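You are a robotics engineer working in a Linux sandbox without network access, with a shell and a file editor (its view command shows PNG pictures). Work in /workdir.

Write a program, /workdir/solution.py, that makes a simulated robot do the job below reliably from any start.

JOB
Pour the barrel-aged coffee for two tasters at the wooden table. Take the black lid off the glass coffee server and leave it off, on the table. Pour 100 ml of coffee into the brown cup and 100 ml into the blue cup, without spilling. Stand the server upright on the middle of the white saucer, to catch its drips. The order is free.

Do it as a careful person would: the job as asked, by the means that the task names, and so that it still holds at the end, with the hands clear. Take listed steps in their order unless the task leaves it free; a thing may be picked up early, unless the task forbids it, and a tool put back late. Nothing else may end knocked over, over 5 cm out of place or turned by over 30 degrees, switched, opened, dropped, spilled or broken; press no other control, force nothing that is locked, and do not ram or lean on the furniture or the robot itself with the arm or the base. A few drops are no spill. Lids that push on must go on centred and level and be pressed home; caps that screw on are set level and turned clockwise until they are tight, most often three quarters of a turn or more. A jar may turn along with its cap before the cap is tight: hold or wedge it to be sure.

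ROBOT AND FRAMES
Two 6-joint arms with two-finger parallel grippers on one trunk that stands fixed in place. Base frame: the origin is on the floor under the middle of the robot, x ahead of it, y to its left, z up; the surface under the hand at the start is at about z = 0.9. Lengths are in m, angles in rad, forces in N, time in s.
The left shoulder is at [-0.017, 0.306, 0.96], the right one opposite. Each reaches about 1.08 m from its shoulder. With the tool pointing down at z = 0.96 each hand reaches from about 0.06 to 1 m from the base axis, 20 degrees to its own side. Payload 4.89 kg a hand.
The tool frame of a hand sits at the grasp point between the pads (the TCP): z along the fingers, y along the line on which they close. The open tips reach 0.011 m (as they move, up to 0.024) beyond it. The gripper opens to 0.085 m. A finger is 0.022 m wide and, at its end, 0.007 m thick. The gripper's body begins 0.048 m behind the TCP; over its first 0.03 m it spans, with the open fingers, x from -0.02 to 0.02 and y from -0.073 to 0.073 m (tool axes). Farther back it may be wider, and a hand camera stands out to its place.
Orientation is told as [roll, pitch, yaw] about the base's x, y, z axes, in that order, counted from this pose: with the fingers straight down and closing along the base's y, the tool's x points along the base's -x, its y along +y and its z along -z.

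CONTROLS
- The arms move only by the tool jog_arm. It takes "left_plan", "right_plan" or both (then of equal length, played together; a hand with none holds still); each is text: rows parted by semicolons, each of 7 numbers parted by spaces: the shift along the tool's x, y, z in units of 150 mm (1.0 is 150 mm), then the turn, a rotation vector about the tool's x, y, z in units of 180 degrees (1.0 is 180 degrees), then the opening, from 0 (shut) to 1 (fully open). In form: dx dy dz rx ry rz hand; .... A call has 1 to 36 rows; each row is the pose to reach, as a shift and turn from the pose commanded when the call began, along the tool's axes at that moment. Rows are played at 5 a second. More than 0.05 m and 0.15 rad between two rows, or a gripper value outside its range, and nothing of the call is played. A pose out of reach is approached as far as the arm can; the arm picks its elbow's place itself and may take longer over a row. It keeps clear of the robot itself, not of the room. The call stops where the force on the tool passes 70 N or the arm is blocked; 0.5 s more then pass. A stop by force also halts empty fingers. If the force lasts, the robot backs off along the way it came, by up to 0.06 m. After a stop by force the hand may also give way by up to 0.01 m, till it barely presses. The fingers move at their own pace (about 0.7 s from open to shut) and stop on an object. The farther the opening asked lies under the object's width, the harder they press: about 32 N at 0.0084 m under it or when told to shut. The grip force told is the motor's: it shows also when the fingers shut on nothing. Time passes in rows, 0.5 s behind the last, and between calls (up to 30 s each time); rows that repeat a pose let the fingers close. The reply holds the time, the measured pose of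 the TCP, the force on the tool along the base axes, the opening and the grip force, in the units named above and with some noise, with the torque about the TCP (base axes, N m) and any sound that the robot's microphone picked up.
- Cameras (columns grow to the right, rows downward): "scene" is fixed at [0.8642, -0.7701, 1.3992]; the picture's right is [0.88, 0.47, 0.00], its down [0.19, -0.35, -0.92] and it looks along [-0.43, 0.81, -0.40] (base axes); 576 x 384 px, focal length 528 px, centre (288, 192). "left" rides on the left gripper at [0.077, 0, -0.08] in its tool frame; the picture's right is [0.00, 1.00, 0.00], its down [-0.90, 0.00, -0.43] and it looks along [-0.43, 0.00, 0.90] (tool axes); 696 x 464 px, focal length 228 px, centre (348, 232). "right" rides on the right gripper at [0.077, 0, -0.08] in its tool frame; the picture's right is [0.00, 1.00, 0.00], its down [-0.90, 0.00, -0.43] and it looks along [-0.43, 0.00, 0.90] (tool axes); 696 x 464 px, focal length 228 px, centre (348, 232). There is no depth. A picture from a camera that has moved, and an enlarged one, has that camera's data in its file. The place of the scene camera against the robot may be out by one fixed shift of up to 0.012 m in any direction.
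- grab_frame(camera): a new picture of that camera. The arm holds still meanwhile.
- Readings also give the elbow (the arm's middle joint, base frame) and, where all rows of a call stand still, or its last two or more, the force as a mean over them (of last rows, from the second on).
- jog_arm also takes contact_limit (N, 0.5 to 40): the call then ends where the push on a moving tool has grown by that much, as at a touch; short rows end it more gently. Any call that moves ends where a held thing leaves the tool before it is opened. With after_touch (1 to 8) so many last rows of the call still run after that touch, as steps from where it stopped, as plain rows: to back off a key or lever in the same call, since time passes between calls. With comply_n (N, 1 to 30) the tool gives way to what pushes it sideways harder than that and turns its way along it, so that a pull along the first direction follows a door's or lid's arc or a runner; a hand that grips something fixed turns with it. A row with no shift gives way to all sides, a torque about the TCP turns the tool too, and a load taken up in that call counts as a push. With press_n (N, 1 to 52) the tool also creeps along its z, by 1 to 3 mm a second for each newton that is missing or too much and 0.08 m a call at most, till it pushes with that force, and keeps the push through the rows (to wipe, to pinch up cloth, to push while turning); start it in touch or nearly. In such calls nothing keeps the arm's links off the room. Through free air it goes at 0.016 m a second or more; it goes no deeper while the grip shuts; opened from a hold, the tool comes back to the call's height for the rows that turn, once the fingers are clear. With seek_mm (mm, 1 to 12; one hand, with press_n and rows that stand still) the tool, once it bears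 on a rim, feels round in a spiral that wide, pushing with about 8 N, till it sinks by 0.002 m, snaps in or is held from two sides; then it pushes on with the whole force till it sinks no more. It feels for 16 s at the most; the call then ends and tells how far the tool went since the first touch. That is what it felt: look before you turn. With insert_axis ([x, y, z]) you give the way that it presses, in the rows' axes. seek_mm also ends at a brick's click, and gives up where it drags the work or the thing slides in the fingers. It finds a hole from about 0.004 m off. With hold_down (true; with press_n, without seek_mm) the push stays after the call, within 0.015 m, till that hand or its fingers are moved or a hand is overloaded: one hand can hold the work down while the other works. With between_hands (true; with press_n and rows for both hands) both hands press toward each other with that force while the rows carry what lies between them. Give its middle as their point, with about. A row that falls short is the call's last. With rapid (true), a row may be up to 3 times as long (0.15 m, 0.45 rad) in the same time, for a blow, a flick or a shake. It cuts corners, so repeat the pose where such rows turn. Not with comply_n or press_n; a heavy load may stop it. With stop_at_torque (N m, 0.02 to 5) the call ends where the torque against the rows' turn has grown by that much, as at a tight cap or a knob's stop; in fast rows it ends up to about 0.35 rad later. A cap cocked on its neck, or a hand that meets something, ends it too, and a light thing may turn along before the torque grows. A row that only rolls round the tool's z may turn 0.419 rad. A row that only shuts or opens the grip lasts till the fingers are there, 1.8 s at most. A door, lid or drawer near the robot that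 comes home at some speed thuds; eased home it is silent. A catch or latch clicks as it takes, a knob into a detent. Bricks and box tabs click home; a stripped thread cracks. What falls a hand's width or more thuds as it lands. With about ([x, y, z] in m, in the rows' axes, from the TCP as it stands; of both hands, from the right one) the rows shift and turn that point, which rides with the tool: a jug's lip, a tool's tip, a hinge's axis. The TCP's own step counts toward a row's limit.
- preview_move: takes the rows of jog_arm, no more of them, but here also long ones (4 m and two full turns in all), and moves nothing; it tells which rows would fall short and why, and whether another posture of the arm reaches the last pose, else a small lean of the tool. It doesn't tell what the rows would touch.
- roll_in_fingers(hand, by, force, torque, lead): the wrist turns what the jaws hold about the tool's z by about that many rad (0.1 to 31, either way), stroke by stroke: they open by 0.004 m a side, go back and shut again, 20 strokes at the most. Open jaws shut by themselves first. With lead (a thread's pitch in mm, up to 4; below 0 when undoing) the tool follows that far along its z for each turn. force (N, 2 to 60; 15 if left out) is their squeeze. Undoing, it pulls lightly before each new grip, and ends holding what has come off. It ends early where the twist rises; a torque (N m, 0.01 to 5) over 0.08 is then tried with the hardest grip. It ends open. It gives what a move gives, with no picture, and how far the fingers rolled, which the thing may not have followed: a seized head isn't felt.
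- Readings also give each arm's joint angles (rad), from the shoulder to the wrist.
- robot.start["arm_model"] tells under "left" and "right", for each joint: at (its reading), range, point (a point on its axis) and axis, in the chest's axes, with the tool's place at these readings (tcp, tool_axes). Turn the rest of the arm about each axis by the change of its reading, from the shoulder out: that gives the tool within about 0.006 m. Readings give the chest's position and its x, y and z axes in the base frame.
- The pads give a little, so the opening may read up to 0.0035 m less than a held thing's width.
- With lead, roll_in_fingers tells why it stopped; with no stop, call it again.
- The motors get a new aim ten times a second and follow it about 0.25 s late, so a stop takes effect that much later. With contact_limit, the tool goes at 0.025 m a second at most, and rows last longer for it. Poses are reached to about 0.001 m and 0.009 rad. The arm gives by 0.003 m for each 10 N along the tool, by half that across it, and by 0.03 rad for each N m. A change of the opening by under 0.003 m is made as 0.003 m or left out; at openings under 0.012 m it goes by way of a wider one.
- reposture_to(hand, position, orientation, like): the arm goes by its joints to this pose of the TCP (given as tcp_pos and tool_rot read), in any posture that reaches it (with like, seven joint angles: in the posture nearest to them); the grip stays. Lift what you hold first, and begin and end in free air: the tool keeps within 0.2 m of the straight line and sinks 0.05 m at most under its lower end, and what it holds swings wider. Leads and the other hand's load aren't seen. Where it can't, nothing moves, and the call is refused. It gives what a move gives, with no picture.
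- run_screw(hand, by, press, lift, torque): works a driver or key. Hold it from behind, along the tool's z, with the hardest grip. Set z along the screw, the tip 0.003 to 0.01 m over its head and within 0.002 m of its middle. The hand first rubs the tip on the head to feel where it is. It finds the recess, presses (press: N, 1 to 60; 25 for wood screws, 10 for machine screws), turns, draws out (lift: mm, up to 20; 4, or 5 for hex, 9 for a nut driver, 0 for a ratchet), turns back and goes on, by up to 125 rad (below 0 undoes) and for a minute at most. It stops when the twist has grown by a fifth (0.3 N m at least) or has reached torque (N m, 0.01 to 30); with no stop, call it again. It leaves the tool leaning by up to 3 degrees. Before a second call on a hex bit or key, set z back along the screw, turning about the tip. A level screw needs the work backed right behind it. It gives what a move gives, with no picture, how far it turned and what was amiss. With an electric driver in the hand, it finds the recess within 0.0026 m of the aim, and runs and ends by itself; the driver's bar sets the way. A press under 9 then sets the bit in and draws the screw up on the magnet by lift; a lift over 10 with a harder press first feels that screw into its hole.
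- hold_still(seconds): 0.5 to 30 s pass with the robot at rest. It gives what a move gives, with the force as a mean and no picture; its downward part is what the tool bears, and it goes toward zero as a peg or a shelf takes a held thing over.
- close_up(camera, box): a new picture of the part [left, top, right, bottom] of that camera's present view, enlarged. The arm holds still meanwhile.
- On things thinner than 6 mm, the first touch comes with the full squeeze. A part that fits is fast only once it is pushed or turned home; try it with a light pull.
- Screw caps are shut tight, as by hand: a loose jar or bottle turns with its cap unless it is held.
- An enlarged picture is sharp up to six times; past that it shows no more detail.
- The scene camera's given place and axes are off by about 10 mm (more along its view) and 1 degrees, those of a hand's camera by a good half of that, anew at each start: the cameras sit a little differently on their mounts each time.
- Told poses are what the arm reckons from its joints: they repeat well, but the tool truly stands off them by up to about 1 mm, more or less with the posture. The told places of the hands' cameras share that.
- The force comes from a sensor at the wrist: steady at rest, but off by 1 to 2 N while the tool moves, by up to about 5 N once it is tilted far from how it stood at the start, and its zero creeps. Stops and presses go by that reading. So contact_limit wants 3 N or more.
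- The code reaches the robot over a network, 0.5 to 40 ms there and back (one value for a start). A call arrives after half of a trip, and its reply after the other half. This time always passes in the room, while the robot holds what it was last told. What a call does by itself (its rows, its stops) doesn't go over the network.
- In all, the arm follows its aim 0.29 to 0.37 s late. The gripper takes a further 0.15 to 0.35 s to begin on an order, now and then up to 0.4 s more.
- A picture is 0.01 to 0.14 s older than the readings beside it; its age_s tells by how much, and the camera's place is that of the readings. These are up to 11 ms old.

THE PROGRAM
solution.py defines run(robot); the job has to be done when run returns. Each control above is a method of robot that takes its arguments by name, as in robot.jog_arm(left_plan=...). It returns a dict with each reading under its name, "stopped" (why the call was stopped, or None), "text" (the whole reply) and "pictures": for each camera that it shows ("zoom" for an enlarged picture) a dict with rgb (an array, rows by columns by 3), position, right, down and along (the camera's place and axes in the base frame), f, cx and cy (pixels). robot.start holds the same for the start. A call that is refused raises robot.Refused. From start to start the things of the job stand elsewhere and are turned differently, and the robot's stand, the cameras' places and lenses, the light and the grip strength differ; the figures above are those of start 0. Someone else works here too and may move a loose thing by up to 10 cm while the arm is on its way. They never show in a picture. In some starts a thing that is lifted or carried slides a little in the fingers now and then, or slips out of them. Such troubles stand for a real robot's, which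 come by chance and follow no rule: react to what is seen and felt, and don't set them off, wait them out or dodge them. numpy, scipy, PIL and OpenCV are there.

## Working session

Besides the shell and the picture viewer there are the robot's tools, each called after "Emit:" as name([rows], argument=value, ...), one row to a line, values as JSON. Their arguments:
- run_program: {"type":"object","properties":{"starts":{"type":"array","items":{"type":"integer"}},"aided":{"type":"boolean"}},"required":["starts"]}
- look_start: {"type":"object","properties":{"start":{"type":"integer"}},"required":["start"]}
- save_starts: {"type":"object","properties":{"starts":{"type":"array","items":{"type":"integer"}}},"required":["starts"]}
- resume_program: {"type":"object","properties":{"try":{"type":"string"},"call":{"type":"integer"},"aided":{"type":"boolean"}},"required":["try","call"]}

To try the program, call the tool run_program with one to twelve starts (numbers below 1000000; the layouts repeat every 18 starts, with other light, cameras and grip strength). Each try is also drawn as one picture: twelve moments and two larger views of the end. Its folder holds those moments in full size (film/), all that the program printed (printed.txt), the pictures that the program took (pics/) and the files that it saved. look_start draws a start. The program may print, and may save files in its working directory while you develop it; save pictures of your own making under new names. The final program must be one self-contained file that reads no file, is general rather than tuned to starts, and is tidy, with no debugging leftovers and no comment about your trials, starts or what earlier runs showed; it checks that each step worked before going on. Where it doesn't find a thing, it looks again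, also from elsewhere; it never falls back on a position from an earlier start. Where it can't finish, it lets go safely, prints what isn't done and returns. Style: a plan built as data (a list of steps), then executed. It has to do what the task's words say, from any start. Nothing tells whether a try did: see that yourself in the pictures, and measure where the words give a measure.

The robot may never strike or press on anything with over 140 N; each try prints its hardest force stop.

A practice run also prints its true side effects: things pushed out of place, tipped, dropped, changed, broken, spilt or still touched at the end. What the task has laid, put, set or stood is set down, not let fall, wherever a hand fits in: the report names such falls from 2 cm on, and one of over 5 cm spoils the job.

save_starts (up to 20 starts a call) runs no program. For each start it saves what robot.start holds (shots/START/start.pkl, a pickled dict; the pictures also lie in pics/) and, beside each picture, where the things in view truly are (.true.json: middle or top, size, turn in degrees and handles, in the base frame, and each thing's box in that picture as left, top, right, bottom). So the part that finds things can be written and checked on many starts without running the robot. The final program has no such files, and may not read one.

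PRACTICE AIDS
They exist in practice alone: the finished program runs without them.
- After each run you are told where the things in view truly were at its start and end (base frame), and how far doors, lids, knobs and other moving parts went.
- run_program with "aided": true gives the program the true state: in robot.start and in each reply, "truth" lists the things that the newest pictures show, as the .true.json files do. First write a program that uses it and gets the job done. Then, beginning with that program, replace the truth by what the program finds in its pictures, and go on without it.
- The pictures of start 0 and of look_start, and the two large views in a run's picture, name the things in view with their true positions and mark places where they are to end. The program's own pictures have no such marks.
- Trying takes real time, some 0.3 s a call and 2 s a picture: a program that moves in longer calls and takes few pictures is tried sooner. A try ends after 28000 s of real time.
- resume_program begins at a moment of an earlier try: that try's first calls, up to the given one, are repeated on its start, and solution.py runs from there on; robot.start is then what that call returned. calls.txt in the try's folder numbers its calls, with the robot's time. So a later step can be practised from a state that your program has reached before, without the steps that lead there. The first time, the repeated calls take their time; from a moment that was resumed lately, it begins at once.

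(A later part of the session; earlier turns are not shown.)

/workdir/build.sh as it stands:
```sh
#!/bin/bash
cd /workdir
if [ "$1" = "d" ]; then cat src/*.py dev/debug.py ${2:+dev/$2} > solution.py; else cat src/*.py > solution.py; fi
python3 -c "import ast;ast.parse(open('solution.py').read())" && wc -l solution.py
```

```bash
cd /workdir && cat src/a_geometry.py src/b_arm.py src/d_body.py
```

```text
"""Take the lid off a coffee server, pour 100 ml into each of two cups, stand the server on a saucer.

Lengths are in m, angles in rad, poses are 4x4 matrices in the base frame.
"""
import copy
import itertools
import math
from dataclasses import dataclass, replace
from functools import cached_property, lru_cache

import cv2
import numpy as np
from scipy import ndimage
from scipy.optimize import least_squares
from scipy.spatial.transform import Rotation

rad = np.radians
X, Y, Z = np.eye(3)
HANDS = ("left", "right")
TABLE_Z = 0.9


class Trouble(Exception):
    """A step has not worked; it may be tried again."""


class NoWay(Trouble):
    """No clear way was found; the arm is in free air."""


class Bump(Trouble):
    """An arm has run into something."""


# ---------------------------------------------------------------- geometry

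def vec(x, y, z):
    return np.stack(np.broadcast_arrays(x, y, z), -1).astype(float)


def norm(v):
    return np.linalg.norm(v, axis=-1)


def unit(v):
    return v / np.maximum(norm(v), 1e-12)[..., None]


def dot(a, b):
    return (a * b).sum(-1)


def heading(azimuth):
    return vec(np.cos(azimuth), np.sin(azimuth), 0)


def wrap(angle):
    return (angle + np.pi) % (2 * np.pi) - np.pi


def pose(position=(0, 0, 0), axes=np.eye(3)):
    position = np.asarray(position, float)
    out = np.zeros(np.broadcast_shapes(position.shape[:-1], axes.shape[:-2]) + (4, 4))
    out[..., :3, :3], out[..., :3, 3], out[..., 3, 3] = axes, position, 1
    return out


def turn(axis, angle):
    vectors = np.asarray(angle, float)[..., None] * axis
    axes = Rotation.from_rotvec(vectors.reshape(-1, 3)).as_matrix()
    return pose(axes=axes.reshape(vectors.shape[:-1] + (3, 3)))


def nudge(six):
    """The pose for a shift and a rotation vector."""
    return pose(six[:3], Rotation.from_rotvec(six[3:]).as_matrix())


def offset(a, b):
    """The shift and the rotation vector from pose a to pose b, in a's axes."""
    step = np.linalg.inv(a) @ b
    return np.concatenate([step[..., :3, 3], Rotation.from_matrix(step[..., :3, :3]).as_rotvec()], -1)


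def apply(frame, points):
    return points @ np.swapaxes(frame[..., :3, :3], -1, -2) + frame[..., None, :3, 3]


def combos(*values):
    """Every combination of the values, as one flat array for each argument."""
    return [a.ravel() for a in np.meshgrid(*values, indexing="ij")]


def between(a, b, count):
    return np.array([a @ nudge(offset(a, b) * t) for t in np.linspace(0, 1, count)])


# ---------------------------------------------------------------- the arms
# Joints are the six that move. The left arm is the mirror image of the right one.

SHOULDER = np.array([0.06, -0.42, 0.96])
UPPER_ARM, FOREARM, WRIST_SIDE, WRIST_LINK, TOOL_LENGTH = 0.425, 0.392, 0.134, 0.1, 0.242
JOINT_LOW = np.array([-0.5, -0.85, 0.1, -1.13, -2.5, -3.03])
JOINT_HIGH = np.array([2.0, 1.6, 2.8, 4.7, 2.5, 3.03])
MIRROR = {"left": np.array([1, -1, 1]), "right": np.array([1, 1, 1])}
FULL_OPENING = 0.085
FINGERS_DOWN = pose(axes=np.diag([-1.0, 1.0, -1.0]))
CAMERA_MOUNT = pose([0.077, 0, -0.08], Rotation.from_euler("zy", [90, -25.5], degrees=True).as_matrix())

# Resting joints for the two postures of the wrist: +1 suits a steep hand, -1 a level one.
REST = {1: np.array([-0.3, -0.45, 1.55, 1.1, 1.57, 0.0]),
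        -1: np.array([-0.3, -0.45, 1.55, -0.6, -1.57, 0.0])}
CROSSING = {wrist: np.array([-0.3, -0.45, 1.55, 0.3, 0.35 * wrist, 0.0]) for wrist in REST}
JOINT_SPREAD = np.array([0.3, 0.3, 0.35, 0.5, 0.5, 0.7])

# Balls (x, y, z, radius) that cover the hand in its tool frame, with the fingers shut.
HAND_BALLS = np.array([
    [0, 0, -0.255, 0.046], [0, 0, -0.21, 0.044], [0, 0, -0.165, 0.044], [0, 0, -0.125, 0.042],
    [0.085, 0, -0.095, 0.027], [0.055, 0, -0.115, 0.015], [-0.044, 0, -0.118, 0.022],
    [-0.044, 0, -0.098, 0.022], [0, 0, -0.085, 0.034], [0, 0.04, -0.062, 0.022], [0, -0.04, -0.062, 0.022],
    [0, 0.022, -0.03, 0.018], [0, -0.022, -0.03, 0.018], [0, 0, 0.006, 0.019], [0, 0, 0.006, 0.019]])
FINGER_TRAVEL = np.outer([0] * 9 + [0.15, -0.15, 0.4, -0.4, 0.5, -0.5], Y)  # of these balls, for each m of opening
LIMB_RADII = np.repeat([0.056, 0.058, 0.04, 0.05, 0.067, 0.044], [7, 3, 7, 1, 1, 6])
ARM_RADII = np.concatenate([LIMB_RADII, HAND_BALLS[:, 3]])


def skeleton(q):
    """Elbow, three wrist points, the arm plane's normal and the tool's x and z, for a right arm."""
    q0, q1, q2, q3, q4, q5 = np.moveaxis(q, -1, 0)[..., None]
    out, normal = heading(q0[..., 0]), heading(q0[..., 0] + np.pi / 2)
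    link = np.cos(q1 + q2 - q3) * out - np.sin(q1 + q2 - q3) * Z
    elbow = SHOULDER + UPPER_ARM * (np.sin(q1) * out + np.cos(q1) * Z)
    wrist1 = elbow + FOREARM * (np.sin(q1 + q2) * out + np.cos(q1 + q2) * Z)
    wrist2 = wrist1 + WRIST_SIDE * normal
    z = np.cos(q4) * normal + np.sin(q4) * np.cross(normal, link)
    x = -np.cos(q5) * link - np.sin(q5) * np.cross(z, link)
    return elbow, wrist1, wrist2, wrist2 + WRIST_LINK * link, normal, x, z


def forward(hand, q):
    *_, wrist3, _, x, z = (v * MIRROR[hand] for v in skeleton(q))
    return pose(wrist3 + TOOL_LENGTH * z, np.stack([x, np.cross(z, x), z], -1))


def joint_room(q):
    """How far the joints are from their limits and from the wrist's singular posture."""
    return np.minimum(np.minimum(q - JOINT_LOW, JOINT_HIGH - q).min(-1), np.abs(q[..., 4]) - 0.25)


def within_range(q, wrist):
    return np.where(((joint_room(q) > 0) & (q[..., 4] * wrist > 0))[..., None], q, np.nan)


def inverse(hand, wrist, tool):
    """Joints for tool poses in one posture of the wrist; NaN where they are out of reach."""
    x, z, tcp = (tool[..., :3, i] * MIRROR[hand] for i in (0, 2, 3))
    wrist3 = tcp - TOOL_LENGTH * z - SHOULDER
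    with np.errstate(invalid="ignore", divide="ignore"):
        q0 = np.arctan2(wrist3[..., 1], wrist3[..., 0]) - np.arcsin(WRIST_SIDE / norm(wrist3[..., :2]))
        out, normal = heading(q0), heading(q0 + np.pi / 2)
        q4 = wrist * np.arccos(dot(z, normal))
        link = np.cross(z, normal) / np.sin(q4)[..., None]
        q5 = np.arctan2(-dot(x, np.cross(z, link)), -dot(x, link))
        wrist1 = wrist3 - WRIST_LINK * link
        ahead, high = dot(wrist1, out), wrist1[..., 2]
        q2 = np.arccos((ahead ** 2 + high ** 2 - UPPER_ARM ** 2 - FOREARM ** 2) / (2 * UPPER_ARM * FOREARM))
        q1 = np.arctan2(ahead, high) - np.arctan2(FOREARM * np.sin(q2), UPPER_ARM + FOREARM * np.cos(q2))
        q3 = wrap(q1 + q2 - np.arctan2(dot(link, out), link[..., 2])) + np.pi / 2
    return within_range(np.stack([q0, q1, q2, q3, q4, q5], -1), wrist)


def arm_balls(hand, q, opening):
    """Centres of the balls that cover an arm, matching ARM_RADII."""
    elbow, wrist1, wrist2, wrist3, normal, _, _ = skeleton(q)
    limbs = [(SHOULDER + 0.138 * normal, elbow + 0.138 * normal, 7),
             (elbow + 0.02 * normal, elbow + 0.14 * normal, 3),
             (elbow + 0.007 * normal, wrist1 + 0.007 * normal, 9),
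             (wrist1 - 0.012 * normal, wrist2 - 0.035 * normal, 3),
             (wrist2 - 0.15 * (wrist3 - wrist2), wrist3, 3)]
    centres = np.concatenate([np.linspace(a, b, n, axis=-2) for a, b, n in limbs], -2) * MIRROR[hand]
    return np.concatenate([centres, apply(forward(hand, q), HAND_BALLS[:, :3] + opening * FINGER_TRAVEL)], -2)


def ball_gap(centres, radii, others, other_radii):
    """The narrowest gap between two sets of balls."""
    squares = (dot(centres, centres)[..., None] + dot(others, others)[..., None, :]
               - 2 * centres @ np.swapaxes(others, -1, -2))
    return (np.sqrt(np.maximum(squares, 0)) - radii[:, None] - other_radii).min((-2, -1))


def post_gap(centres, radii, posts):
    """The narrowest gap between balls and upright cylinders (x, y, radius, top)."""
    aside = norm(centres[..., None, :2] - posts[:, :2]) - posts[:, 2]
    above = centres[..., None, 2] - posts[:, 3]
    gap = np.hypot(np.maximum(aside, 0), np.maximum(above, 0)) + np.minimum(np.maximum(aside, above), 0)
    return (gap - radii[:, None]).min((-2, -1))


def in_sight(eyes, points, centres, radii):
    """For each eye and point, whether no ball lies between them."""
    rays, balls = points - eyes[..., None, :], centres - eyes[..., None, :]
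    along = unit(rays) @ np.swapaxes(balls, -1, -2)
    near = dot(balls, balls)[..., None, :] - along ** 2 < radii ** 2
    return ~(near & (along > 0) & (along < norm(rays)[..., None])).any(-1)


# ---------------------------------------------------------------- the robot's controls

ROW_UNITS = np.repeat([0.15, np.pi], 3)
BRISK, CALM, SLOW = np.array([0.035, 0.11]), np.array([0.02, 0.06]), np.array([0.005, 0.02])  # m and rad a row


def row_count(steps, pace):
    return np.maximum(norm(steps[..., :3]) / pace[0], norm(steps[..., 3:]) / pace[1])


class Body:
    """The robot in terms of poses, joints and views."""

    def __init__(self, robot):
        self.robot, self.readings = robot, dict(robot.start)
        self.opening = {hand: min(self.width(hand), FULL_OPENING) for hand in HANDS}
        self.mounts = {hand: np.zeros(6) for hand in HANDS}
        self.wood_colour = {}

    def call(self, control, **arguments):
        try:
            reply = getattr(self.robot, control)(**arguments)
        except self.robot.Refused as refusal:
            raise Trouble(f"{control} was refused: {refusal}") from None
        self.readings.update(reply)
        return reply

    def joints(self, hand):
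        return np.delete(self.readings[f"{hand}_joint angles"], 2)

    def wrist(self, hand):
        return 1 if self.joints(hand)[4] > 0 else -1

    def width(self, hand):
        return self.readings[f"{hand}_gripper_width"]

    def load(self, hand):
        """The weight that a hand bears, in N."""
        return -self.readings[f"{hand}_contact_force"][2]

    def tool(self, hand):
        axes = Rotation.from_euler("xyz", self.readings[f"{hand}_tool_rot"]).as_matrix()
        return pose(self.readings[f"{hand}_tcp_pos"], axes) @ FINGERS_DOWN

    def jog(self, hand, steps, rest=2, touch=None):
        """Play steps from the commanded pose and rest at the last. Tells whether a touch ended them."""
        rows = np.column_stack([steps / ROW_UNITS, np.full(len(steps), self.opening[hand] / FULL_OPENING)])
        rows = [" ".join(f"{value:.5f}" for value in row) for row in rows]
        arguments = {f"{hand}_plan": ";".join(rows + rows[-1:] * rest)}
        if steps.any() and "fall short" in self.call("preview_move", **arguments)["text"]:
            raise NoWay(f"the {hand} arm would fall short")
        if touch:
            arguments["contact_limit"] = touch
        stopped = self.call("jog_arm", **arguments)["stopped"]
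        if not stopped or touch and "as much as was asked" in stopped:
            return bool(stopped)
        raise Trouble(stopped) if "left the tool" in stopped else Bump(stopped)

    def follow(self, hand, path, pace, touch=None):
        """Move through a chain of tool poses. Tells whether a touch ended the move."""
        path = np.concatenate([self.tool(hand)[None], path])
        length = np.concatenate([[0], np.cumsum(row_count(offset(path[:-1], path[1:]), pace))])
        marks = np.linspace(0, length[-1], int(length[-1]) + 2)[1:]
        index, part = np.divmod(np.interp(marks, length, np.arange(len(path))).clip(0, len(path) - 1.0001), 1)
        rows = np.array([path[i] @ nudge(offset(path[i], path[i + 1]) * t) for i, t in zip(index.astype(int), part)])
        for chunk in np.array_split(rows, math.ceil(len(rows) / min(34, int(3 / pace[1])))):
            if self.jog(hand, offset(self.tool(hand), chunk), touch=touch):
                return True
            if norm(offset(self.tool(hand), chunk[-1])[:3]) > 0.02:
                raise Bump(f"the {hand} arm fell short of its aim")
        return False

    def line(self, hand, target, pace=CALM, touch=None):
        return self.follow(hand, between(self.tool(hand), target, 8)[1:], pace, touch)

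    def shift(self, hand, by, pace=CALM, touch=None):
        return self.line(hand, pose(by) @ self.tool(hand), pace, touch)

    def settle(self, hand, target):
        """Take out what a long move has left of error."""
        if row_count(offset(self.tool(hand), target), np.array([0.001, 0.012])) > 1:
            self.line(hand, target)

    def grip(self, hand, opening):
        """Move the fingers and give the width at which they end."""
        self.opening[hand] = opening
        self.jog(hand, np.zeros((1, 6)), rest=4)
        return self.width(hand)

    def wait(self, seconds):
        self.call("hold_still", seconds=seconds)

    def reposture(self, hand, q):
        tool = forward(hand, q)
        orientation = Rotation.from_matrix((tool @ FINGERS_DOWN)[:3, :3]).as_euler("xyz")
        self.call("reposture_to", hand=hand, position=tool[:3, 3].tolist(), orientation=orientation.tolist(),
                  like=np.insert(q, 2, 0).tolist())
        if np.abs(self.joints(hand) - q).max() > 0.2:
            raise Trouble(f"the {hand} wrist did not turn over")

    def look(self, hand):
        picture = self.call("grab_frame", camera=hand)["pictures"][hand]
        return View(hand, picture, self.mounts, self.width(hand), self.wood_colour.get(hand))

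    def zoom(self, view, point, radius):
        """A new, enlarged picture of the surroundings of a point that a view shows."""
        middle = view.project(point)
        extent = np.abs(view.project(point + radius * view.frame[:3, :2].T) - middle).max()
        half = np.array([1.5, 1]) * max(extent, 39)
        middle = np.clip(middle, half, 2 * view.centre - half)
        box = np.concatenate([middle - half, middle + half]).round().astype(int).tolist()
        picture = self.call("close_up", camera=view.camera, box=box)["pictures"]["zoom"]
        return View(view.camera, picture, self.mounts, None, view.wood_colour)
```

```bash
cd /workdir && cat src/c_vision.py
```

```text
# ---------------------------------------------------------------- the things
# Each has its frame at the middle of its foot. The server's x points to its handle.

CUP_RADIUS, CUP_HEIGHT = 0.0495, 0.058
SAUCER_RADIUS, SAUCER_HEIGHT = 0.0745, 0.019
ON_SAUCER = TABLE_Z + 0.01
KNOB_RADIUS, KNOB_LAID = 0.0228, 0.02
LID_SEAT, LID_PLATE = 0.106, 0.012  # how high the lid sits on the server, and its plate over its foot
TUBE_RADIUS = 0.0046
HANDLE = np.array([[0.0592, 0, 0.1088], [0.0678, 0, 0.1018], [0.0745, 0, 0.0898], [0.0772, 0, 0.0779],
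                   [0.0791, 0, 0.062], [0.077, 0, 0.0505], [0.0705, 0, 0.0418]])
# Outline of the server's black collar: radius, height, points, far (1) or near (-1) half, outer (1) or inner (-1) edge.
COLLAR_ARCS = [(0.0426, 0.1074, 36, 1, 1), (0.0412, 0.1074, 72, -1, -1),
               (0.0434, 0.085, 72, -1, 1), (0.0412, 0.085, 72, 1, -1)]
# Inside of a cup: height, radius and the millilitres that wet the wall up to there.
CUP_WALL = np.array([[0.006, 0.022, 0], [0.011, 0.031, 8], [0.017, 0.0352, 27], [0.02, 0.0368, 39],
                     [0.026, 0.0399, 66], [0.032, 0.0422, 97.5], [0.038, 0.0437, 131], [0.053, 0.0457, 225]])
RIMS = {"cup": (CUP_RADIUS, CUP_HEIGHT), "saucer": (SAUCER_RADIUS, SAUCER_HEIGHT)}

# Corners of an open finger's pad, along its outline in the hand's camera.
PAD_CORNERS = np.array([[0.0087, 0.05, 0.0105], [0.0087, 0.0425, 0.0105], [-0.011, 0.0427, 0.0105],
                        [-0.011, 0.0427, -0.02]])

HOOKED = pose([0.0765, 0, 0.08])  # where the fingers hold the handle

# How far a fit may move a thing along and about its own axes.
SLIDING = np.array([0.03, 0.03, 0, 0, 0, 0])
TURNING = np.array([0.03, 0.03, 0, 0, 0, 0.3])
IN_HAND = np.array([0.002, 0.003, 0.004, 0.15, 0.1, 0.15])
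LEANING = np.array([0.004, 0.004, 0.002, 0.1, 0.1, 0.15])
RIM_PLAY = np.array([0.03, 0.03, 0.005, 0, 0, 0])
MOUNT_PLAY = np.array([0.005, 0.005, 0.005, 0.01, 0.01, 0.01])
NEAR_BY, ALL_ROUND = (0.004, 0.002), (0.01, 0.004, 0.002)  # how far edges are searched, pass by pass


def standing(x, y, azimuth=0.0, z=TABLE_Z):
    return pose(vec(x, y, z)) @ turn(Z, azimuth)


def azimuth_of(frame):
    return math.atan2(frame[1, 0], frame[0, 0])


def apart(a, b):
    return norm(a[..., :2, 3] - b[..., :2, 3])


def upright(frame, z):
    return standing(*frame[:2, 3], azimuth_of(frame), z)


def circle(radius, height, eye, count=72):
    """Points of a level circle and, for each, the way out of its outline as seen from eye."""
    out = heading(np.linspace(0, 2 * np.pi, count, endpoint=False))
    points = radius * out + height * Z
    across = unit(np.cross(points - eye, np.cross(Z, out)))
    return points, across * np.sign(dot(across, out))[:, None]


def tube(line, radius, eye, count=24):
    """The same for both flanks of a tube along a line."""
    at = np.linspace(0, len(line) - 1, count)
    middle, tangent = (np.stack([np.interp(at, np.arange(len(line)), c) for c in a.T], -1)
                       for a in (line, np.gradient(line, axis=0)))
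    across = unit(np.cross(tangent, middle - eye))
    across = np.concatenate([across, -across])
    return np.tile(middle, (2, 1)) + radius * across, across


def finger_outline(eye):
    """The same for the pads of the open fingers, in the tool's frame."""
    points, across = [], []
    for side, (start, end) in itertools.product((1, -1), zip(PAD_CORNERS, PAD_CORNERS[1:])):
        line = np.linspace(start, end, 12)[2:-2] * (1, side, 1)
        points.append(line)
        across.append(side * unit(np.cross(line - eye, line[1] - line[0])))
    return np.concatenate(points), np.concatenate(across)


def outline(kind, eye):
    """The outline by which a thing is measured, in its own frame."""
    if kind == "fingers":
        return finger_outline(eye)
    if kind in RIMS:
        return circle(*RIMS[kind], eye)
    if kind == "lid":
        return circle(KNOB_RADIUS, KNOB_LAID, eye)
    parts = [tube(HANDLE, TUBE_RADIUS, eye)] if kind == "server" else []
    for radius, height, count, side, outward in COLLAR_ARCS:
        points, across = circle(radius, height, eye, count)
        shows = dot(points[:, :2], points[:, :2] - eye[:2]) * side > 0
        parts.append((points[shows], outward * across[shows]))
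    return tuple(np.concatenate(p) for p in zip(*parts))


# ---------------------------------------------------------------- pictures

def ramp(value, low, high):
    return np.clip((value - low) / (high - low), 0, 1).astype(np.float32)


def pooled(maps, doubt):
    """Mean of the maps that know a cell, drawn toward zero where few do."""
    return np.nansum(maps, 0) / (np.isfinite(maps).sum(0) + doubt)


class View:
    """A picture with its camera. mounts holds the corrections found for the cameras' told places."""

    def __init__(self, camera, picture, mounts, opening=None, wood_colour=None):
        self.camera, self.mounts, self.opening = camera, mounts, opening
        self.rgb = np.asarray(picture["rgb"], np.float32)
        self.f, self.centre = picture["f"], np.array([picture["cx"], picture["cy"]])
        axes = np.column_stack([picture[k] for k in ("right", "down", "along")])
        self.told = pose(picture["position"], Rotation.from_matrix(axes).as_matrix())
        if wood_colour is None:
            r, g, b = np.moveaxis(self.rgb, -1, 0)
            warm = (r > 80) & (g < r) & (g > 0.55 * r) & (b < 0.62 * r)
            wood_colour = np.median(self.rgb[warm], axis=0) if warm.sum() > 500 else np.array([190, 140, 60])
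        self.wood_colour = wood_colour

    @property
    def frame(self):
        return self.told @ nudge(self.mounts[self.camera])

    @property
    def eye(self):
        return self.frame[:3, 3]

    def project(self, points):
        local = (points - self.eye) @ self.frame[:3, :3]
        depth = np.where(local[..., 2:] > 0.01, local[..., 2:], np.nan)
        return self.centre + self.f * local[..., :2] / depth

    @cached_property
    def open_sight(self):
        """Where the picture is not covered by its own hand."""
        rows, columns = np.indices(self.rgb.shape[:2])
        if self.opening is None:
            return np.ones(rows.shape, bool)
        tips = np.array([[0.011, 0, 0.024 - 0.0135 * (self.opening / FULL_OPENING) ** 2]])
        column, row = self.project(apply(self.told @ np.linalg.inv(CAMERA_MOUNT), tips))[0]
        aside, below = np.abs(columns - column) - 2100 * self.opening / 2, rows - row + 6
        fingers = (below > 0) & (aside > -26) & (aside < 36 + np.maximum(0.8 * below, 2.4 * below - 70))
        return ~fingers & (rows < 375)

    def sample(self, image, points, own_hand=False):
        """Values of an image of this view at points in space; NaN where these are out of sight."""
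        pixels = np.nan_to_num(self.project(points) - 0.5, nan=-9).astype(np.float32)
        source = np.where(self.open_sight | own_hand, image, np.nan).astype(np.float32)
        return cv2.remap(source, pixels, None, cv2.INTER_LINEAR, borderValue=np.nan)

    @cached_property
    def tone(self):
        """Log of each colour, relative to the table's wood."""
        return np.log((cv2.GaussianBlur(self.rgb, (0, 0), 0.7) + 8) / (self.wood_colour + 8))

    @cached_property
    def pale(self):
        return ramp(self.tone[..., 2] - self.tone[..., 0], 0.3, 0.6) * ramp(self.tone[..., 2], 0.1, 0.4)

    @cached_property
    def dark(self):
        return ramp(self.tone[..., 0], -0.6, -1.1)

    @cached_property
    def green(self):
        red, green, blue = np.moveaxis(self.tone, -1, 0)
        return ramp(green - red, 0.55, 0.75) * ramp(blue - green, 1.0, 0.8)

    @cached_property
    def wood(self):
        red, green, blue = np.moveaxis(self.tone, -1, 0)
        return ramp(blue - red, 0.62, 0.45) * ramp(red, -0.8, -0.55) * ramp(np.abs(green - red), 0.25, 0.15)


@dataclass
class Edges:
    """Found edges: each says that a point of the thing lies in a plane through the camera."""
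    view: View
    points: np.ndarray
    planes: np.ndarray
    share: float

    def misses(self, frame, mount=None):
        """By how many pixels the outline of a thing at frame lies outside each edge."""
        camera = self.view.frame if mount is None else self.view.told @ nudge(mount)
        local = apply(np.linalg.inv(camera) @ frame, self.points)
        return dot(self.planes, local) / norm(local) * min(self.view.f, 600)


def find_edges(view, kind, frame, reach):
    """Search the outline of a thing, expected at frame, up to reach across."""
    own, across = outline(kind, apply(np.linalg.inv(frame), view.eye[None])[0])
    points, across = apply(frame, own), across @ frame[:3, :3].T
    step = 0.4 * np.median(norm(points - view.eye)) / view.f
    count = int(reach / step) + 4
    lines = points[:, None] + across[:, None] * step * np.arange(-count, count + 1)[:, None]
    red, _, blue = np.moveaxis(view.rgb / view.wood_colour[0], -1, 0)
    image = red - blue if kind == "fingers" else -blue if kind in RIMS else 1.5 * np.sqrt(red + 0.03)
    profile = view.sample(image, lines, kind == "fingers")  # lower on the thing than round it
    seen = np.isfinite(profile).all(1)
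    rise = ndimage.gaussian_filter1d(np.nan_to_num(profile), 1.5, order=1, mode="nearest")
    peaks = np.where(rise[:, 1:-1] >= np.maximum(rise[:, :-2], rise[:, 2:]), rise[:, 1:-1], 0)
    best = np.argmax(peaks * np.hanning(4 * count - 1)[count:-count], 1) + 1
    before, peak, after = (rise[np.arange(len(best)), best + k] for k in (-1, 0, 1))
    good = seen & (peaks[np.arange(len(best)), best - 1] > 0.018)
    fine = 0.5 * (before - after) / np.minimum(before - 2 * peak + after, -1e-9)
    rays = unit(points + across * (step * (best + fine - count))[:, None] - view.eye)
    planes = unit(across - dot(across, rays)[:, None] * rays) @ view.frame[:3, :3]
    return Edges(view, own[good], planes[good], good.mean())


def fit_outline(views, kind, frame, reaches=ALL_ROUND, play=SLIDING, pivot=np.eye(4)):
    """Move a thing onto its edges. Gives its frame and, for the best view, the share of edges that agree."""
    free = play > 0
    for reach in reaches:
        found = [find_edges(v, kind, frame, reach) for v in views]

        def moved(p, start=frame):
            return start @ pivot @ nudge(np.diag(play)[:, free] @ p) @ np.linalg.inv(pivot)

        def misses(p):
            return np.concatenate([e.misses(moved(p)) for e in found] + [p])

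        frame = moved(least_squares(misses, np.zeros(free.sum()), loss="cauchy", f_scale=250 * reach).x)
    return frame, max(e.share * np.mean(np.abs(e.misses(frame)) < 1.0) if e.share else 0.0 for e in found)


def find_handle(views, frame):
    """The server's frame turned to where its handle shows best, and how clearly it shows there."""
    frames = frame @ turn(Z, rad(np.arange(0, 360, 2)))
    line = apply(frames, np.concatenate([HANDLE[1:-1], (HANDLE[1:-2] + HANDLE[2:-1]) / 2]))
    contrasts = []
    for view in views:
        across = unit(np.cross(apply(frames, HANDLE[[4]]) - apply(frames, HANDLE[[1]]), line - view.eye))
        on, *beside = (view.sample(view.tone[..., 0], line + k * across) for k in (0, 0.01, -0.01))
        contrast = (np.clip(np.maximum(*beside) - on, 0, 0.6) + np.clip(np.minimum(*beside) - on, -0.3, 0.6)
                    - np.clip(on + 1.2, 0, 0.8))
        contrasts.append(np.where(np.isfinite(contrast).mean(1) > 0.5, pooled(contrast.T, 0.1), np.nan))
    score = pooled(contrasts, 0.15 * len(views))
    return frames[np.argmax(score)], score.max()


def on_table(frame):
    return frame[2, 3] < TABLE_Z + 0.004


def fit_standing(views, frame):
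    """Like fit_outline, for the standing server with its handle any way round. On the saucer it may lean."""
    fits = []
    for reaches in ((0.012, 0.005), (0.004,)):
        turned, clarity = find_handle(views, fit_outline(views, "collar", frame, reaches)[0])
        server, share = fit_outline(views, "server", turned, (0.006, 0.002), TURNING)
        fits.append((server, share * (clarity > 0.3 or share > 0.75)))
    if not on_table(frame):
        fits = [fit_outline(views, "server", start, reaches, LEANING, pose(0.125 * Z))
                for start in (frame, *(server for server, _ in fits)) for reaches in (NEAR_BY, ALL_ROUND)]
    return max(fits, key=lambda fit: fit[1])


def fit_held(view, frame):
    """Like fit_outline, for the server that may have swung about its handle."""
    swings = [HOOKED @ turn(X, roll) @ turn(Z, yaw) @ np.linalg.inv(HOOKED)
              for roll, yaw in itertools.product(rad([0, -12, 12]), repeat=2)]
    starts = [(frame, NEAR_BY)] + [(frame @ swing, ALL_ROUND) for swing in swings]

    def merit(fit):
        moved = offset(frame @ HOOKED, fit[0] @ HOOKED)
        return fit[1] - 2 * norm(moved[:3]) - 0.3 * norm(moved[3:])

    return max((fit_outline([view], "server", *start, IN_HAND, HOOKED) for start in starts), key=merit)


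def far_wall(cup, eyes, count, heights):
    """For each eye, points on the cup's inside that faces it: count columns of these heights."""
    away = cup[:3, 3] - eyes
    out = heading(np.arctan2(away[..., 1:2], away[..., :1]) + rad(np.linspace(-60, 60, count)))
    return cup[:3, 3] + out[..., None, :] * np.interp(heights, *CUP_WALL.T[:2])[:, None] + heights[:, None] * Z


def coffee_in(view, cup, obstacles):
    """The millilitres in a cup, from how high the coffee reaches on its far wall where no obstacle hides that."""
    cup, share = fit_outline([view], "cup", cup, (0.006, 0.002, 0.001), RIM_PLAY)
    heights = np.arange(CUP_WALL[-1, 0], CUP_WALL[0, 0], -0.0001)
    wall = far_wall(cup, view.eye, 61, heights)
    shade = view.sample(view.rgb[..., 1], wall)
    white = np.nan_to_num(shade[:, :30].mean(1), nan=1).clip(min=1)
    clear = in_sight(view.eye, wall[:, :300:60], *obstacles).all(1)
    lit = white > max(0.3 * view.wood_colour[1], 0.6 * np.percentile(white, 75))
    usable = clear & lit & np.isfinite(shade).all(1)
    if share < 0.25 or usable.sum() < 10:
        raise Trouble("the inside of the cup is not in sight")
    rays = view.eye - wall
    exits = wall + rays * ((CUP_HEIGHT - heights) / rays[..., 2])[..., None]
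    hidden = norm(exits[..., :2] - cup[:2, 3]) > CUP_RADIUS - 0.004
    profile = np.ma.median(np.ma.array(shade / white[:, None], mask=hidden)[usable], 0).filled(1)
    if profile.min() > 0.35:
        return 0.0
    dry = max(np.argmax(profile <= 0.35) - 45, 0)  # on the wall above the meniscus
    level = heights[dry + np.argmax(profile[dry:] < 0.75 * profile[dry])]
    return float(np.interp(level, *CUP_WALL.T[::2]))


# ---------------------------------------------------------------- searching the table

CELL = 0.004
GRID = np.stack(np.meshgrid(np.arange(0.1, 1.3, CELL), np.arange(-0.65, 0.65, CELL), indexing="ij"), -1)


def layer(height):
    return vec(GRID[..., 0], GRID[..., 1], TABLE_Z + height)


def ring_mean(values, inner, outer):
    """Mean of a grid over a ring round each cell; NaN where less than 60 % of the ring is known."""
    span = np.arange(-int(outer / CELL), int(outer / CELL) + 1) * CELL
    distance = np.hypot(*np.meshgrid(span, span))
    ring = ((distance >= inner) & (distance <= outer)).astype(np.float32)
    known = cv2.filter2D(np.isfinite(values).astype(np.float32), -1, ring, borderType=cv2.BORDER_CONSTANT)
    total = cv2.filter2D(np.nan_to_num(values), -1, ring, borderType=cv2.BORDER_CONSTANT)
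    return np.where(known > 0.6 * ring.sum(), total / np.maximum(known, 1), np.nan)


def likeness(view, kind):
    """For each cell, how much the view looks as if the thing stood there."""
    if kind in RIMS:
        radius, height = RIMS[kind]
        pale = view.sample(view.pale, layer(height))
        return ring_mean(pale, radius - 0.011, radius - 0.002) - ring_mean(pale, radius + 0.004, radius + 0.014)
    if kind == "lid":
        dark = view.sample(view.dark, layer(KNOB_LAID))
        return ring_mean(dark, 0, KNOB_RADIUS - 0.002) - 2 * ring_mean(dark, 0.047, 0.06)
    collar = view.sample(view.dark, layer(0.1))
    return (ring_mean(collar, 0.034, 0.043) + ring_mean(view.sample(view.dark, layer(0.015)), 0, 0.05)) / 2 \
        - 0.8 * ring_mean(collar, 0.085, 0.11)


def search(views, kind, count=1, slack=0.0, allowed=True):
    """The likeliest places of a thing, as (x, y) and likeness."""
    size = 2 * int(slack / CELL) + 1
    maps = [likeness(v, kind) for v in views]
    maps = [np.where(np.isfinite(m), ndimage.maximum_filter(np.nan_to_num(m, nan=-1), size), np.nan) for m in maps]
    score = ndimage.gaussian_filter(pooled(maps, 0.15 * len(views)), 0.8) * allowed
    places = []
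    for _ in range(count):
        best = np.unravel_index(np.argmax(score), score.shape)
        places.append((GRID[best], score[best]))
        score = np.where(norm(GRID - GRID[best]) < 0.09, 0, score)
    return places


def finger_edges(views):
    """The tool's pose and the edges of its open fingers, from one hand's views merged for the most wood behind."""
    merged, pictures = copy.copy(views[0]), np.array([view.rgb for view in views])
    merged.rgb = np.take_along_axis(pictures, (pictures[..., :1] - pictures[..., 2:]).argmax(0)[None], 0)[0]
    tool = merged.told @ np.linalg.inv(CAMERA_MOUNT)
    seen, share = fit_outline([merged], "fingers", tool, (0.013, 0.008, 0.004, 0.002), MOUNT_PLAY)
    return [(tool, find_edges(merged, "fingers", seen, 0.003))] if share > 0.7 else []


def calibrate(views, things, mounts):
    """Fit the cameras' true mounts to their own open fingers and to round things (kind, frame) on the table."""
    fingers = [found for hand in HANDS for found in finger_edges([v for v in views if v.camera == hand])]
    frames = [frame for _, frame in things]
    for reach in (0.004, 0.0025):
        rims = []
        for view, (i, (kind, _)) in itertools.product(views, enumerate(things)):
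            seen, share = fit_outline([view], kind, frames[i], (0.02, 0.008, reach))
            if share > 0.6 and norm(seen[:2, 3] - frames[i][:2, 3]) < 5 * reach + 0.005:
                rims.append((i, find_edges(view, kind, seen, reach)))

        def misses(p):
            mount, blur = dict(zip(HANDS, p[:12].reshape(2, 6))), dict(zip(HANDS, 100 * p[12:16].reshape(2, 2)))
            places = standing(*p[16:].reshape(-1, 2).T)
            return np.concatenate(
                [e.misses(places[i], mount[e.view.camera]) - blur[e.view.camera][0] for i, e in rims]
                + [2 * (e.misses(tool, mount[e.view.camera]) - blur[e.view.camera][1]) for tool, e in fingers]
                + [six / MOUNT_PLAY for six in mount.values()] + list(blur.values()))

        start = np.concatenate([mounts[hand] for hand in HANDS] + [np.zeros(4)] + [f[:2, 3] for f in frames])
        fit = least_squares(misses, start, loss="soft_l1", f_scale=0.4, x_scale=0.01).x
        mounts.update(zip(HANDS, fit[:12].reshape(2, 6)))
        frames = standing(*fit[16:].reshape(-1, 2).T)


def spot(views, kind, allowed=True, guesses=()):
    """The frame of a thing that the views show within the allowed cells or near a guess, or None."""
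    places = search(views, kind, 4 if kind == "server" else 1, allowed=allowed)
    starts = [*guesses, *(standing(*xy) for xy, score in places if score > 0.2 or kind == "server")]
    fits = [fit_standing(views, start) if kind == "server" else fit_outline(views, kind, start) for start in starts]
    frame, share = max(fits, key=lambda fit: fit[1], default=(None, 0))
    return frame if share > 0.33 else None


def find_bag(views):
    """Where the tall green coffee bag stands, or None: below its green, a column that hides the wood."""
    green = pooled([ring_mean(v.sample(v.green, layer(0.16)), 0, 0.04) for v in views], 0.15 * len(views))
    if green.max() < 0.08:
        return None
    solid = sum(pooled([ring_mean(1 - v.sample(v.wood, layer(height)), 0, 0.04) for v in views], 0.3)
                for height in (0.02, 0.06, 0.1, 0.14, 0.17))
    return GRID[np.unravel_index(np.argmax(solid * (green > 0.4 * green.max())), green.shape)]


def bare_table(views):
    """The cells where most views show bare wood."""
    return pooled([v.sample(v.wood, layer(0)) for v in views], 0.3) > 0.45


def cells_near(frame, distance):
    return norm(GRID - frame[:2, 3]) < distance
```

```bash
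cd /workdir && ./build.sh && python3 dev/lint.py; grep -nE "truth|open\(|pickle|DEBUG" solution.py; md5sum solution.py; cp solution.py dev/final_061.py
```

```text
1607 solution.py
unused def run
924f0c8e274afd0136ec5d4c81eb248a  solution.py
```

Emit:
run_program(starts=[1020,1021,1022,1023,1024,1025,1026,1027,1028], aided=false)

```text
start 1020: the program ran to its end; ended at 531 s after 300 calls; force stops 0; side effects: none; picture: runs/061_start1020/film.png
truly, at the start (base frame, m): coffee server middle [0.52, -0.073, 0.96], turned 133.0 degrees; coffee cup middle [0.308, 0.008, 0.929], turned -172.0 degrees; coffee cup middle [0.688, 0.127, 0.929], turned 90.0 degrees; saucer middle [0.857, -0.049, 0.91], turned -1.0 degrees; coffee bag middle [0.508, 0.217, 0.992], turned 71.0 degrees; server lid middle [0.513, -0.065, 1.017], turned 133.0 degrees
truly, at the end (base frame, m): coffee server middle [0.863, -0.059, 0.971], turned 120.0 degrees; coffee cup middle [0.308, 0.008, 0.929], turned -172.0 degrees; coffee cup middle [0.688, 0.127, 0.929], turned 90.0 degrees; saucer middle [0.857, -0.049, 0.91], turned -1.0 degrees; coffee bag middle [0.508, 0.217, 0.992], turned 71.0 degrees
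truly, parts that move: kitchen scale tare button slides from 0 (shut) to 2 (open) mm: -0 at the start, -0 to -0 on the way, -0 at the end
A cup holds 99 ml.
A cup holds 99 ml.
Could not stand the server on the middle of the saucer: the server does not sit well in the hand.
Done.

start 1021: the program ran to its end; ended at 534 s after 325 calls; force stops 0; side effects: none; picture: runs/061_start1021/film.png
truly, at the start (base frame, m): coffee server middle [0.571, -0.244, 0.96], turned 169.0 degrees; coffee cup middle [0.292, 0.061, 0.929], turned -154.0 degrees; coffee cup middle [0.64, 0.115, 0.929], turned 128.0 degrees; saucer middle [1.059, 0.11, 0.91], turned 64.0 degrees; server lid middle [0.56, -0.242, 1.017], turned 170.0 degrees; coffee bag middle [0.542, 0.331, 0.992], turned 71.0 degrees
truly, at the end (base frame, m): coffee server middle [1.049, 0.102, 0.971], turned 38.0 degrees; coffee cup middle [0.292, 0.061, 0.929], turned -154.0 degrees; coffee cup middle [0.64, 0.115, 0.929], turned 128.0 degrees; saucer middle [1.059, 0.11, 0.91], turned 64.0 degrees; coffee bag middle [0.542, 0.331, 0.992], turned 71.0 degrees
truly, parts that move: kitchen scale tare button slides from 0 (shut) to 2 (open) mm: -0 at the start, -0 to -0 on the way, -0 at the end
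A cup holds 100 ml.
A cup holds 100 ml.
Done.

start 1022: the program ran to its end; ended at 522 s after 314 calls; force stops 0; side effects: none; picture: runs/061_start1022/film.png
truly, at the start (base frame, m): coffee server middle [0.87, 0.207, 0.96], turned 117.0 degrees; coffee cup middle [0.977, -0.024, 0.929], turned -43.0 degrees; coffee cup middle [0.754, 0.029, 0.929], turned -171.0 degrees; saucer middle [0.282, -0.075, 0.91], turned -90.0 degrees; kitchen scale middle [0.56, 0.23, 0.909], turned -90.0 degrees; kitchen scale tare button middle [0.474, 0.175, 0.919], slid to -0.0 (shut 0.0, open 0.002); teaspoon middle [0.57, -0.23, 0.907], turned -6.0 degrees; server lid middle [0.865, 0.217, 1.017], turned 117.0 degrees
truly, at the end (base frame, m): coffee server middle [0.27, -0.078, 0.971], turned 12.0 degrees; coffee cup middle [0.977, -0.024, 0.929], turned -43.0 degrees; coffee cup middle [0.754, 0.029, 0.929], turned -171.0 degrees; saucer middle [0.282, -0.075, 0.91], turned -90.0 degrees
truly, parts that move: kitchen scale tare button slides from 0 (shut) to 2 (open) mm: -0 at the start, -0 to -0 on the way, -0 at the end
A cup holds 98 ml.
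A cup holds 99 ml.
Done.

start 1023: the program ran to its end; ended at 364 s after 215 calls; force stops 0; side effects: none; picture: runs/061_start1023/film.png
truly, at the start (base frame, m): coffee server middle [0.427, -0.207, 0.96], turned 19.0 degrees; coffee cup middle [0.447, -0.024, 0.929], turned 47.0 degrees; coffee cup middle [0.37, 0.139, 0.929], turned -177.0 degrees; saucer middle [0.773, 0.0, 0.91], turned 33.0 degrees; server lid middle [0.437, -0.203, 1.017], turned 19.0 degrees; coffee bag middle [0.508, 0.196, 0.992], turned 71.0 degrees
truly, at the end (base frame, m): coffee server middle [0.774, -0.01, 0.971], turned 81.0 degrees; coffee cup middle [0.447, -0.024, 0.929], turned 47.0 degrees; coffee cup middle [0.37, 0.139, 0.929], turned -177.0 degrees; saucer middle [0.773, 0.0, 0.91], turned 33.0 degrees; server lid middle [0.471, -0.362, 0.911], turned 19.0 degrees
truly, parts that move: kitchen scale tare button slides from 0 (shut) to 2 (open) mm: -0 at the start, -0 to -0 on the way, -0 at the end
A cup holds 99 ml.
A cup holds 99 ml.
Done.

start 1024: the program ran to its end; ended at 483 s after 294 calls; force stops 0; side effects: none; picture: runs/061_start1024/film.png
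truly, at the start (base frame, m): coffee server middle [0.457, -0.208, 0.96], turned -77.0 degrees; coffee cup middle [0.4, 0.188, 0.929], turned -161.0 degrees; coffee cup middle [0.657, 0.043, 0.929], turned 112.0 degrees; saucer middle [0.963, 0.058, 0.91], turned 47.0 degrees; server lid middle [0.459, -0.219, 1.017], turned -77.0 degrees; coffee bag middle [0.559, 0.331, 0.992], turned 71.0 degrees; teaspoon middle [0.83, 0.23, 0.907], turned 174.0 degrees
truly, at the end (base frame, m): coffee server middle [0.967, 0.07, 0.971], turned -104.0 degrees; coffee cup middle [0.4, 0.188, 0.929], turned -161.0 degrees; coffee cup middle [0.657, 0.043, 0.929], turned 112.0 degrees; saucer middle [0.963, 0.059, 0.91], turned 43.0 degrees; server lid middle [0.305, -0.17, 0.911], turned -77.0 degrees; coffee bag middle [0.559, 0.331, 0.992], turned 71.0 degrees
truly, parts that move: kitchen scale tare button slides from 0 (shut) to 2 (open) mm: -0 at the start, -0 to -0 on the way, -0 at the end
A cup holds 99 ml.
A cup holds 99 ml.
Done.

start 1025: the program ran to its end; ended at 589 s after 349 calls; force stops 0; side effects: server is still touched; picture: runs/061_start1025/film.png
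truly, at the start (base frame, m): coffee server middle [0.442, -0.155, 0.96], turned -13.0 degrees; coffee cup middle [0.279, 0.354, 0.929], turned -116.0 degrees; coffee cup middle [0.567, 0.155, 0.929], turned -154.0 degrees; saucer middle [0.965, 0.057, 0.91], turned -44.0 degrees; server lid middle [0.453, -0.158, 1.017], turned -13.0 degrees; coffee bag middle [0.508, 0.367, 0.992], turned 71.0 degrees; teaspoon middle [0.83, 0.23, 0.907], turned 174.0 degrees; kitchen scale middle [0.84, -0.23, 0.909], turned 90.0 degrees
truly, at the end (base frame, m): coffee server middle [0.617, 0.092, 1.047], turned 138.0 degrees; coffee cup middle [0.279, 0.354, 0.929], turned -116.0 degrees; coffee cup middle [0.567, 0.155, 0.929], turned -154.0 degrees; saucer middle [0.965, 0.057, 0.91], turned -44.0 degrees; coffee bag middle [0.508, 0.367, 0.992], turned 71.0 degrees; teaspoon middle [0.83, 0.23, 0.907], turned 174.0 degrees; kitchen scale middle [0.84, -0.23, 0.909], turned 90.0 degrees; kitchen scale tare button middle [0.926, -0.175, 0.919], slid to -0.0 (shut 0.0, open 0.002); server lid middle [0.378, -0.302, 0.911], turned -13.0 degrees
truly, parts that move: kitchen scale tare button slides from 0 (shut) to 2 (open) mm: -0 at the start, -0 to -0 on the way, -0 at the end
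A cup holds 99 ml.
A cup holds 98 ml.
Could not stand the server on the middle of the saucer: there is no clear way for the server.
Could not stand the server on the middle of the saucer: there is no clear way for the server.
Could not stand the server on the middle of the saucer: there is no clear way for the server.
Could not stand the server on the middle of the saucer: there is no clear way for the server.
Could not stand the server on the middle of the saucer: there is no clear way for the server.
Could not stand the server on the middle of the saucer: there is no clear way for the server.
Could not stand the server on the middle of the saucer: there is no clear way for the server.
Could not let go and take the hands clear: there is no clear way for the server.
Could not let go and take the hands clear: there is no clear way for the server.
Could not let go and take the hands clear: there is no clear way for the server.
Could not let go and take the hands clear: there is no clear way for the server.
Could not let go and take the hands clear: there is no clear way for the server.
Could not let go and take the hands clear: there is no clear way for the server.
Could not let go and take the hands clear: there is no clear way for the server.
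Not done: stand the server on the middle of the saucer; let go and take the hands clear.

start 1026: the program ran to its end; ended at 533 s after 325 calls; force stops 0; side effects: none; picture: runs/061_start1026/film.png
truly, at the start (base frame, m): coffee server middle [0.525, -0.283, 0.96], turned 171.0 degrees; coffee cup middle [0.336, -0.238, 0.929], turned 143.0 degrees; coffee cup middle [0.36, 0.107, 0.929], turned -69.0 degrees; saucer middle [0.718, 0.096, 0.91], turned -116.0 degrees; server lid middle [0.514, -0.282, 1.017], turned 171.0 degrees; coffee bag middle [0.508, 0.242, 0.992], turned 71.0 degrees
truly, at the end (base frame, m): coffee server middle [0.708, 0.104, 0.971], turned -40.0 degrees; coffee cup middle [0.336, -0.238, 0.929], turned 143.0 degrees; coffee cup middle [0.36, 0.107, 0.929], turned -69.0 degrees; saucer middle [0.718, 0.096, 0.91], turned -115.0 degrees; coffee bag middle [0.508, 0.242, 0.992], turned 71.0 degrees
truly, parts that move: kitchen scale tare button slides from 0 (shut) to 2 (open) mm: -0 at the start, -0 to -0 on the way, -0 at the end
A cup holds 99 ml.
A cup holds 98 ml.
Done.

start 1027: the program ran to its end; ended at 380 s after 217 calls; force stops 0; side effects: none; picture: runs/061_start1027/film.png
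truly, at the start (base frame, m): coffee server middle [0.764, 0.206, 0.96], turned 105.0 degrees; coffee cup middle [0.981, 0.032, 0.929], turned 128.0 degrees; coffee cup middle [0.695, -0.121, 0.929], turned -81.0 degrees; saucer middle [0.366, -0.048, 0.91], turned 9.0 degrees; kitchen scale tare button middle [0.474, 0.175, 0.919], slid to -0.0 (shut 0.0, open 0.002); teaspoon middle [0.57, -0.23, 0.907], turned -6.0 degrees; kitchen scale middle [0.56, 0.23, 0.909], turned -90.0 degrees; server lid middle [0.761, 0.217, 1.017], turned 105.0 degrees
truly, at the end (base frame, m): coffee server middle [0.368, -0.057, 0.971], turned 109.0 degrees; coffee cup middle [0.981, 0.032, 0.929], turned 128.0 degrees; coffee cup middle [0.695, -0.121, 0.929], turned -81.0 degrees; saucer middle [0.365, -0.047, 0.91], turned 8.0 degrees; kitchen scale tare button middle [0.474, 0.175, 0.919], slid to -0.0 (shut 0.0, open 0.002); kitchen scale middle [0.56, 0.23, 0.909], turned -90.0 degrees
truly, parts that move: kitchen scale tare button slides from 0 (shut) to 2 (open) mm: -0 at the start, -0 to -0 on the way, -0 at the end
A cup holds 98 ml.
A cup holds 98 ml.
Done.

start 1028: the program ran to its end; ended at 466 s after 278 calls; force stops 0; side effects: none; picture: runs/061_start1028/film.png
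truly, at the start (base frame, m): coffee server middle [0.507, -0.285, 0.96], turned 68.0 degrees; coffee cup middle [0.273, 0.108, 0.929], turned 83.0 degrees; coffee cup middle [0.687, 0.069, 0.929], turned -88.0 degrees; saucer middle [1.032, 0.16, 0.91], turned 122.0 degrees; server lid middle [0.511, -0.275, 1.017], turned 68.0 degrees; coffee bag middle [0.565, 0.331, 0.992], turned 71.0 degrees
truly, at the end (base frame, m): coffee server middle [1.027, 0.151, 0.971], turned 61.0 degrees; coffee cup middle [0.273, 0.108, 0.929], turned 83.0 degrees; coffee cup middle [0.687, 0.069, 0.929], turned -88.0 degrees; saucer middle [1.032, 0.161, 0.91], turned 122.0 degrees; coffee bag middle [0.565, 0.331, 0.992], turned 71.0 degrees
truly, parts that move: kitchen scale tare button slides from 0 (shut) to 2 (open) mm: -0 at the start, -0 to -0 on the way, -0 at the end
A cup holds 98 ml.
A cup holds 99 ml.
Done.
```

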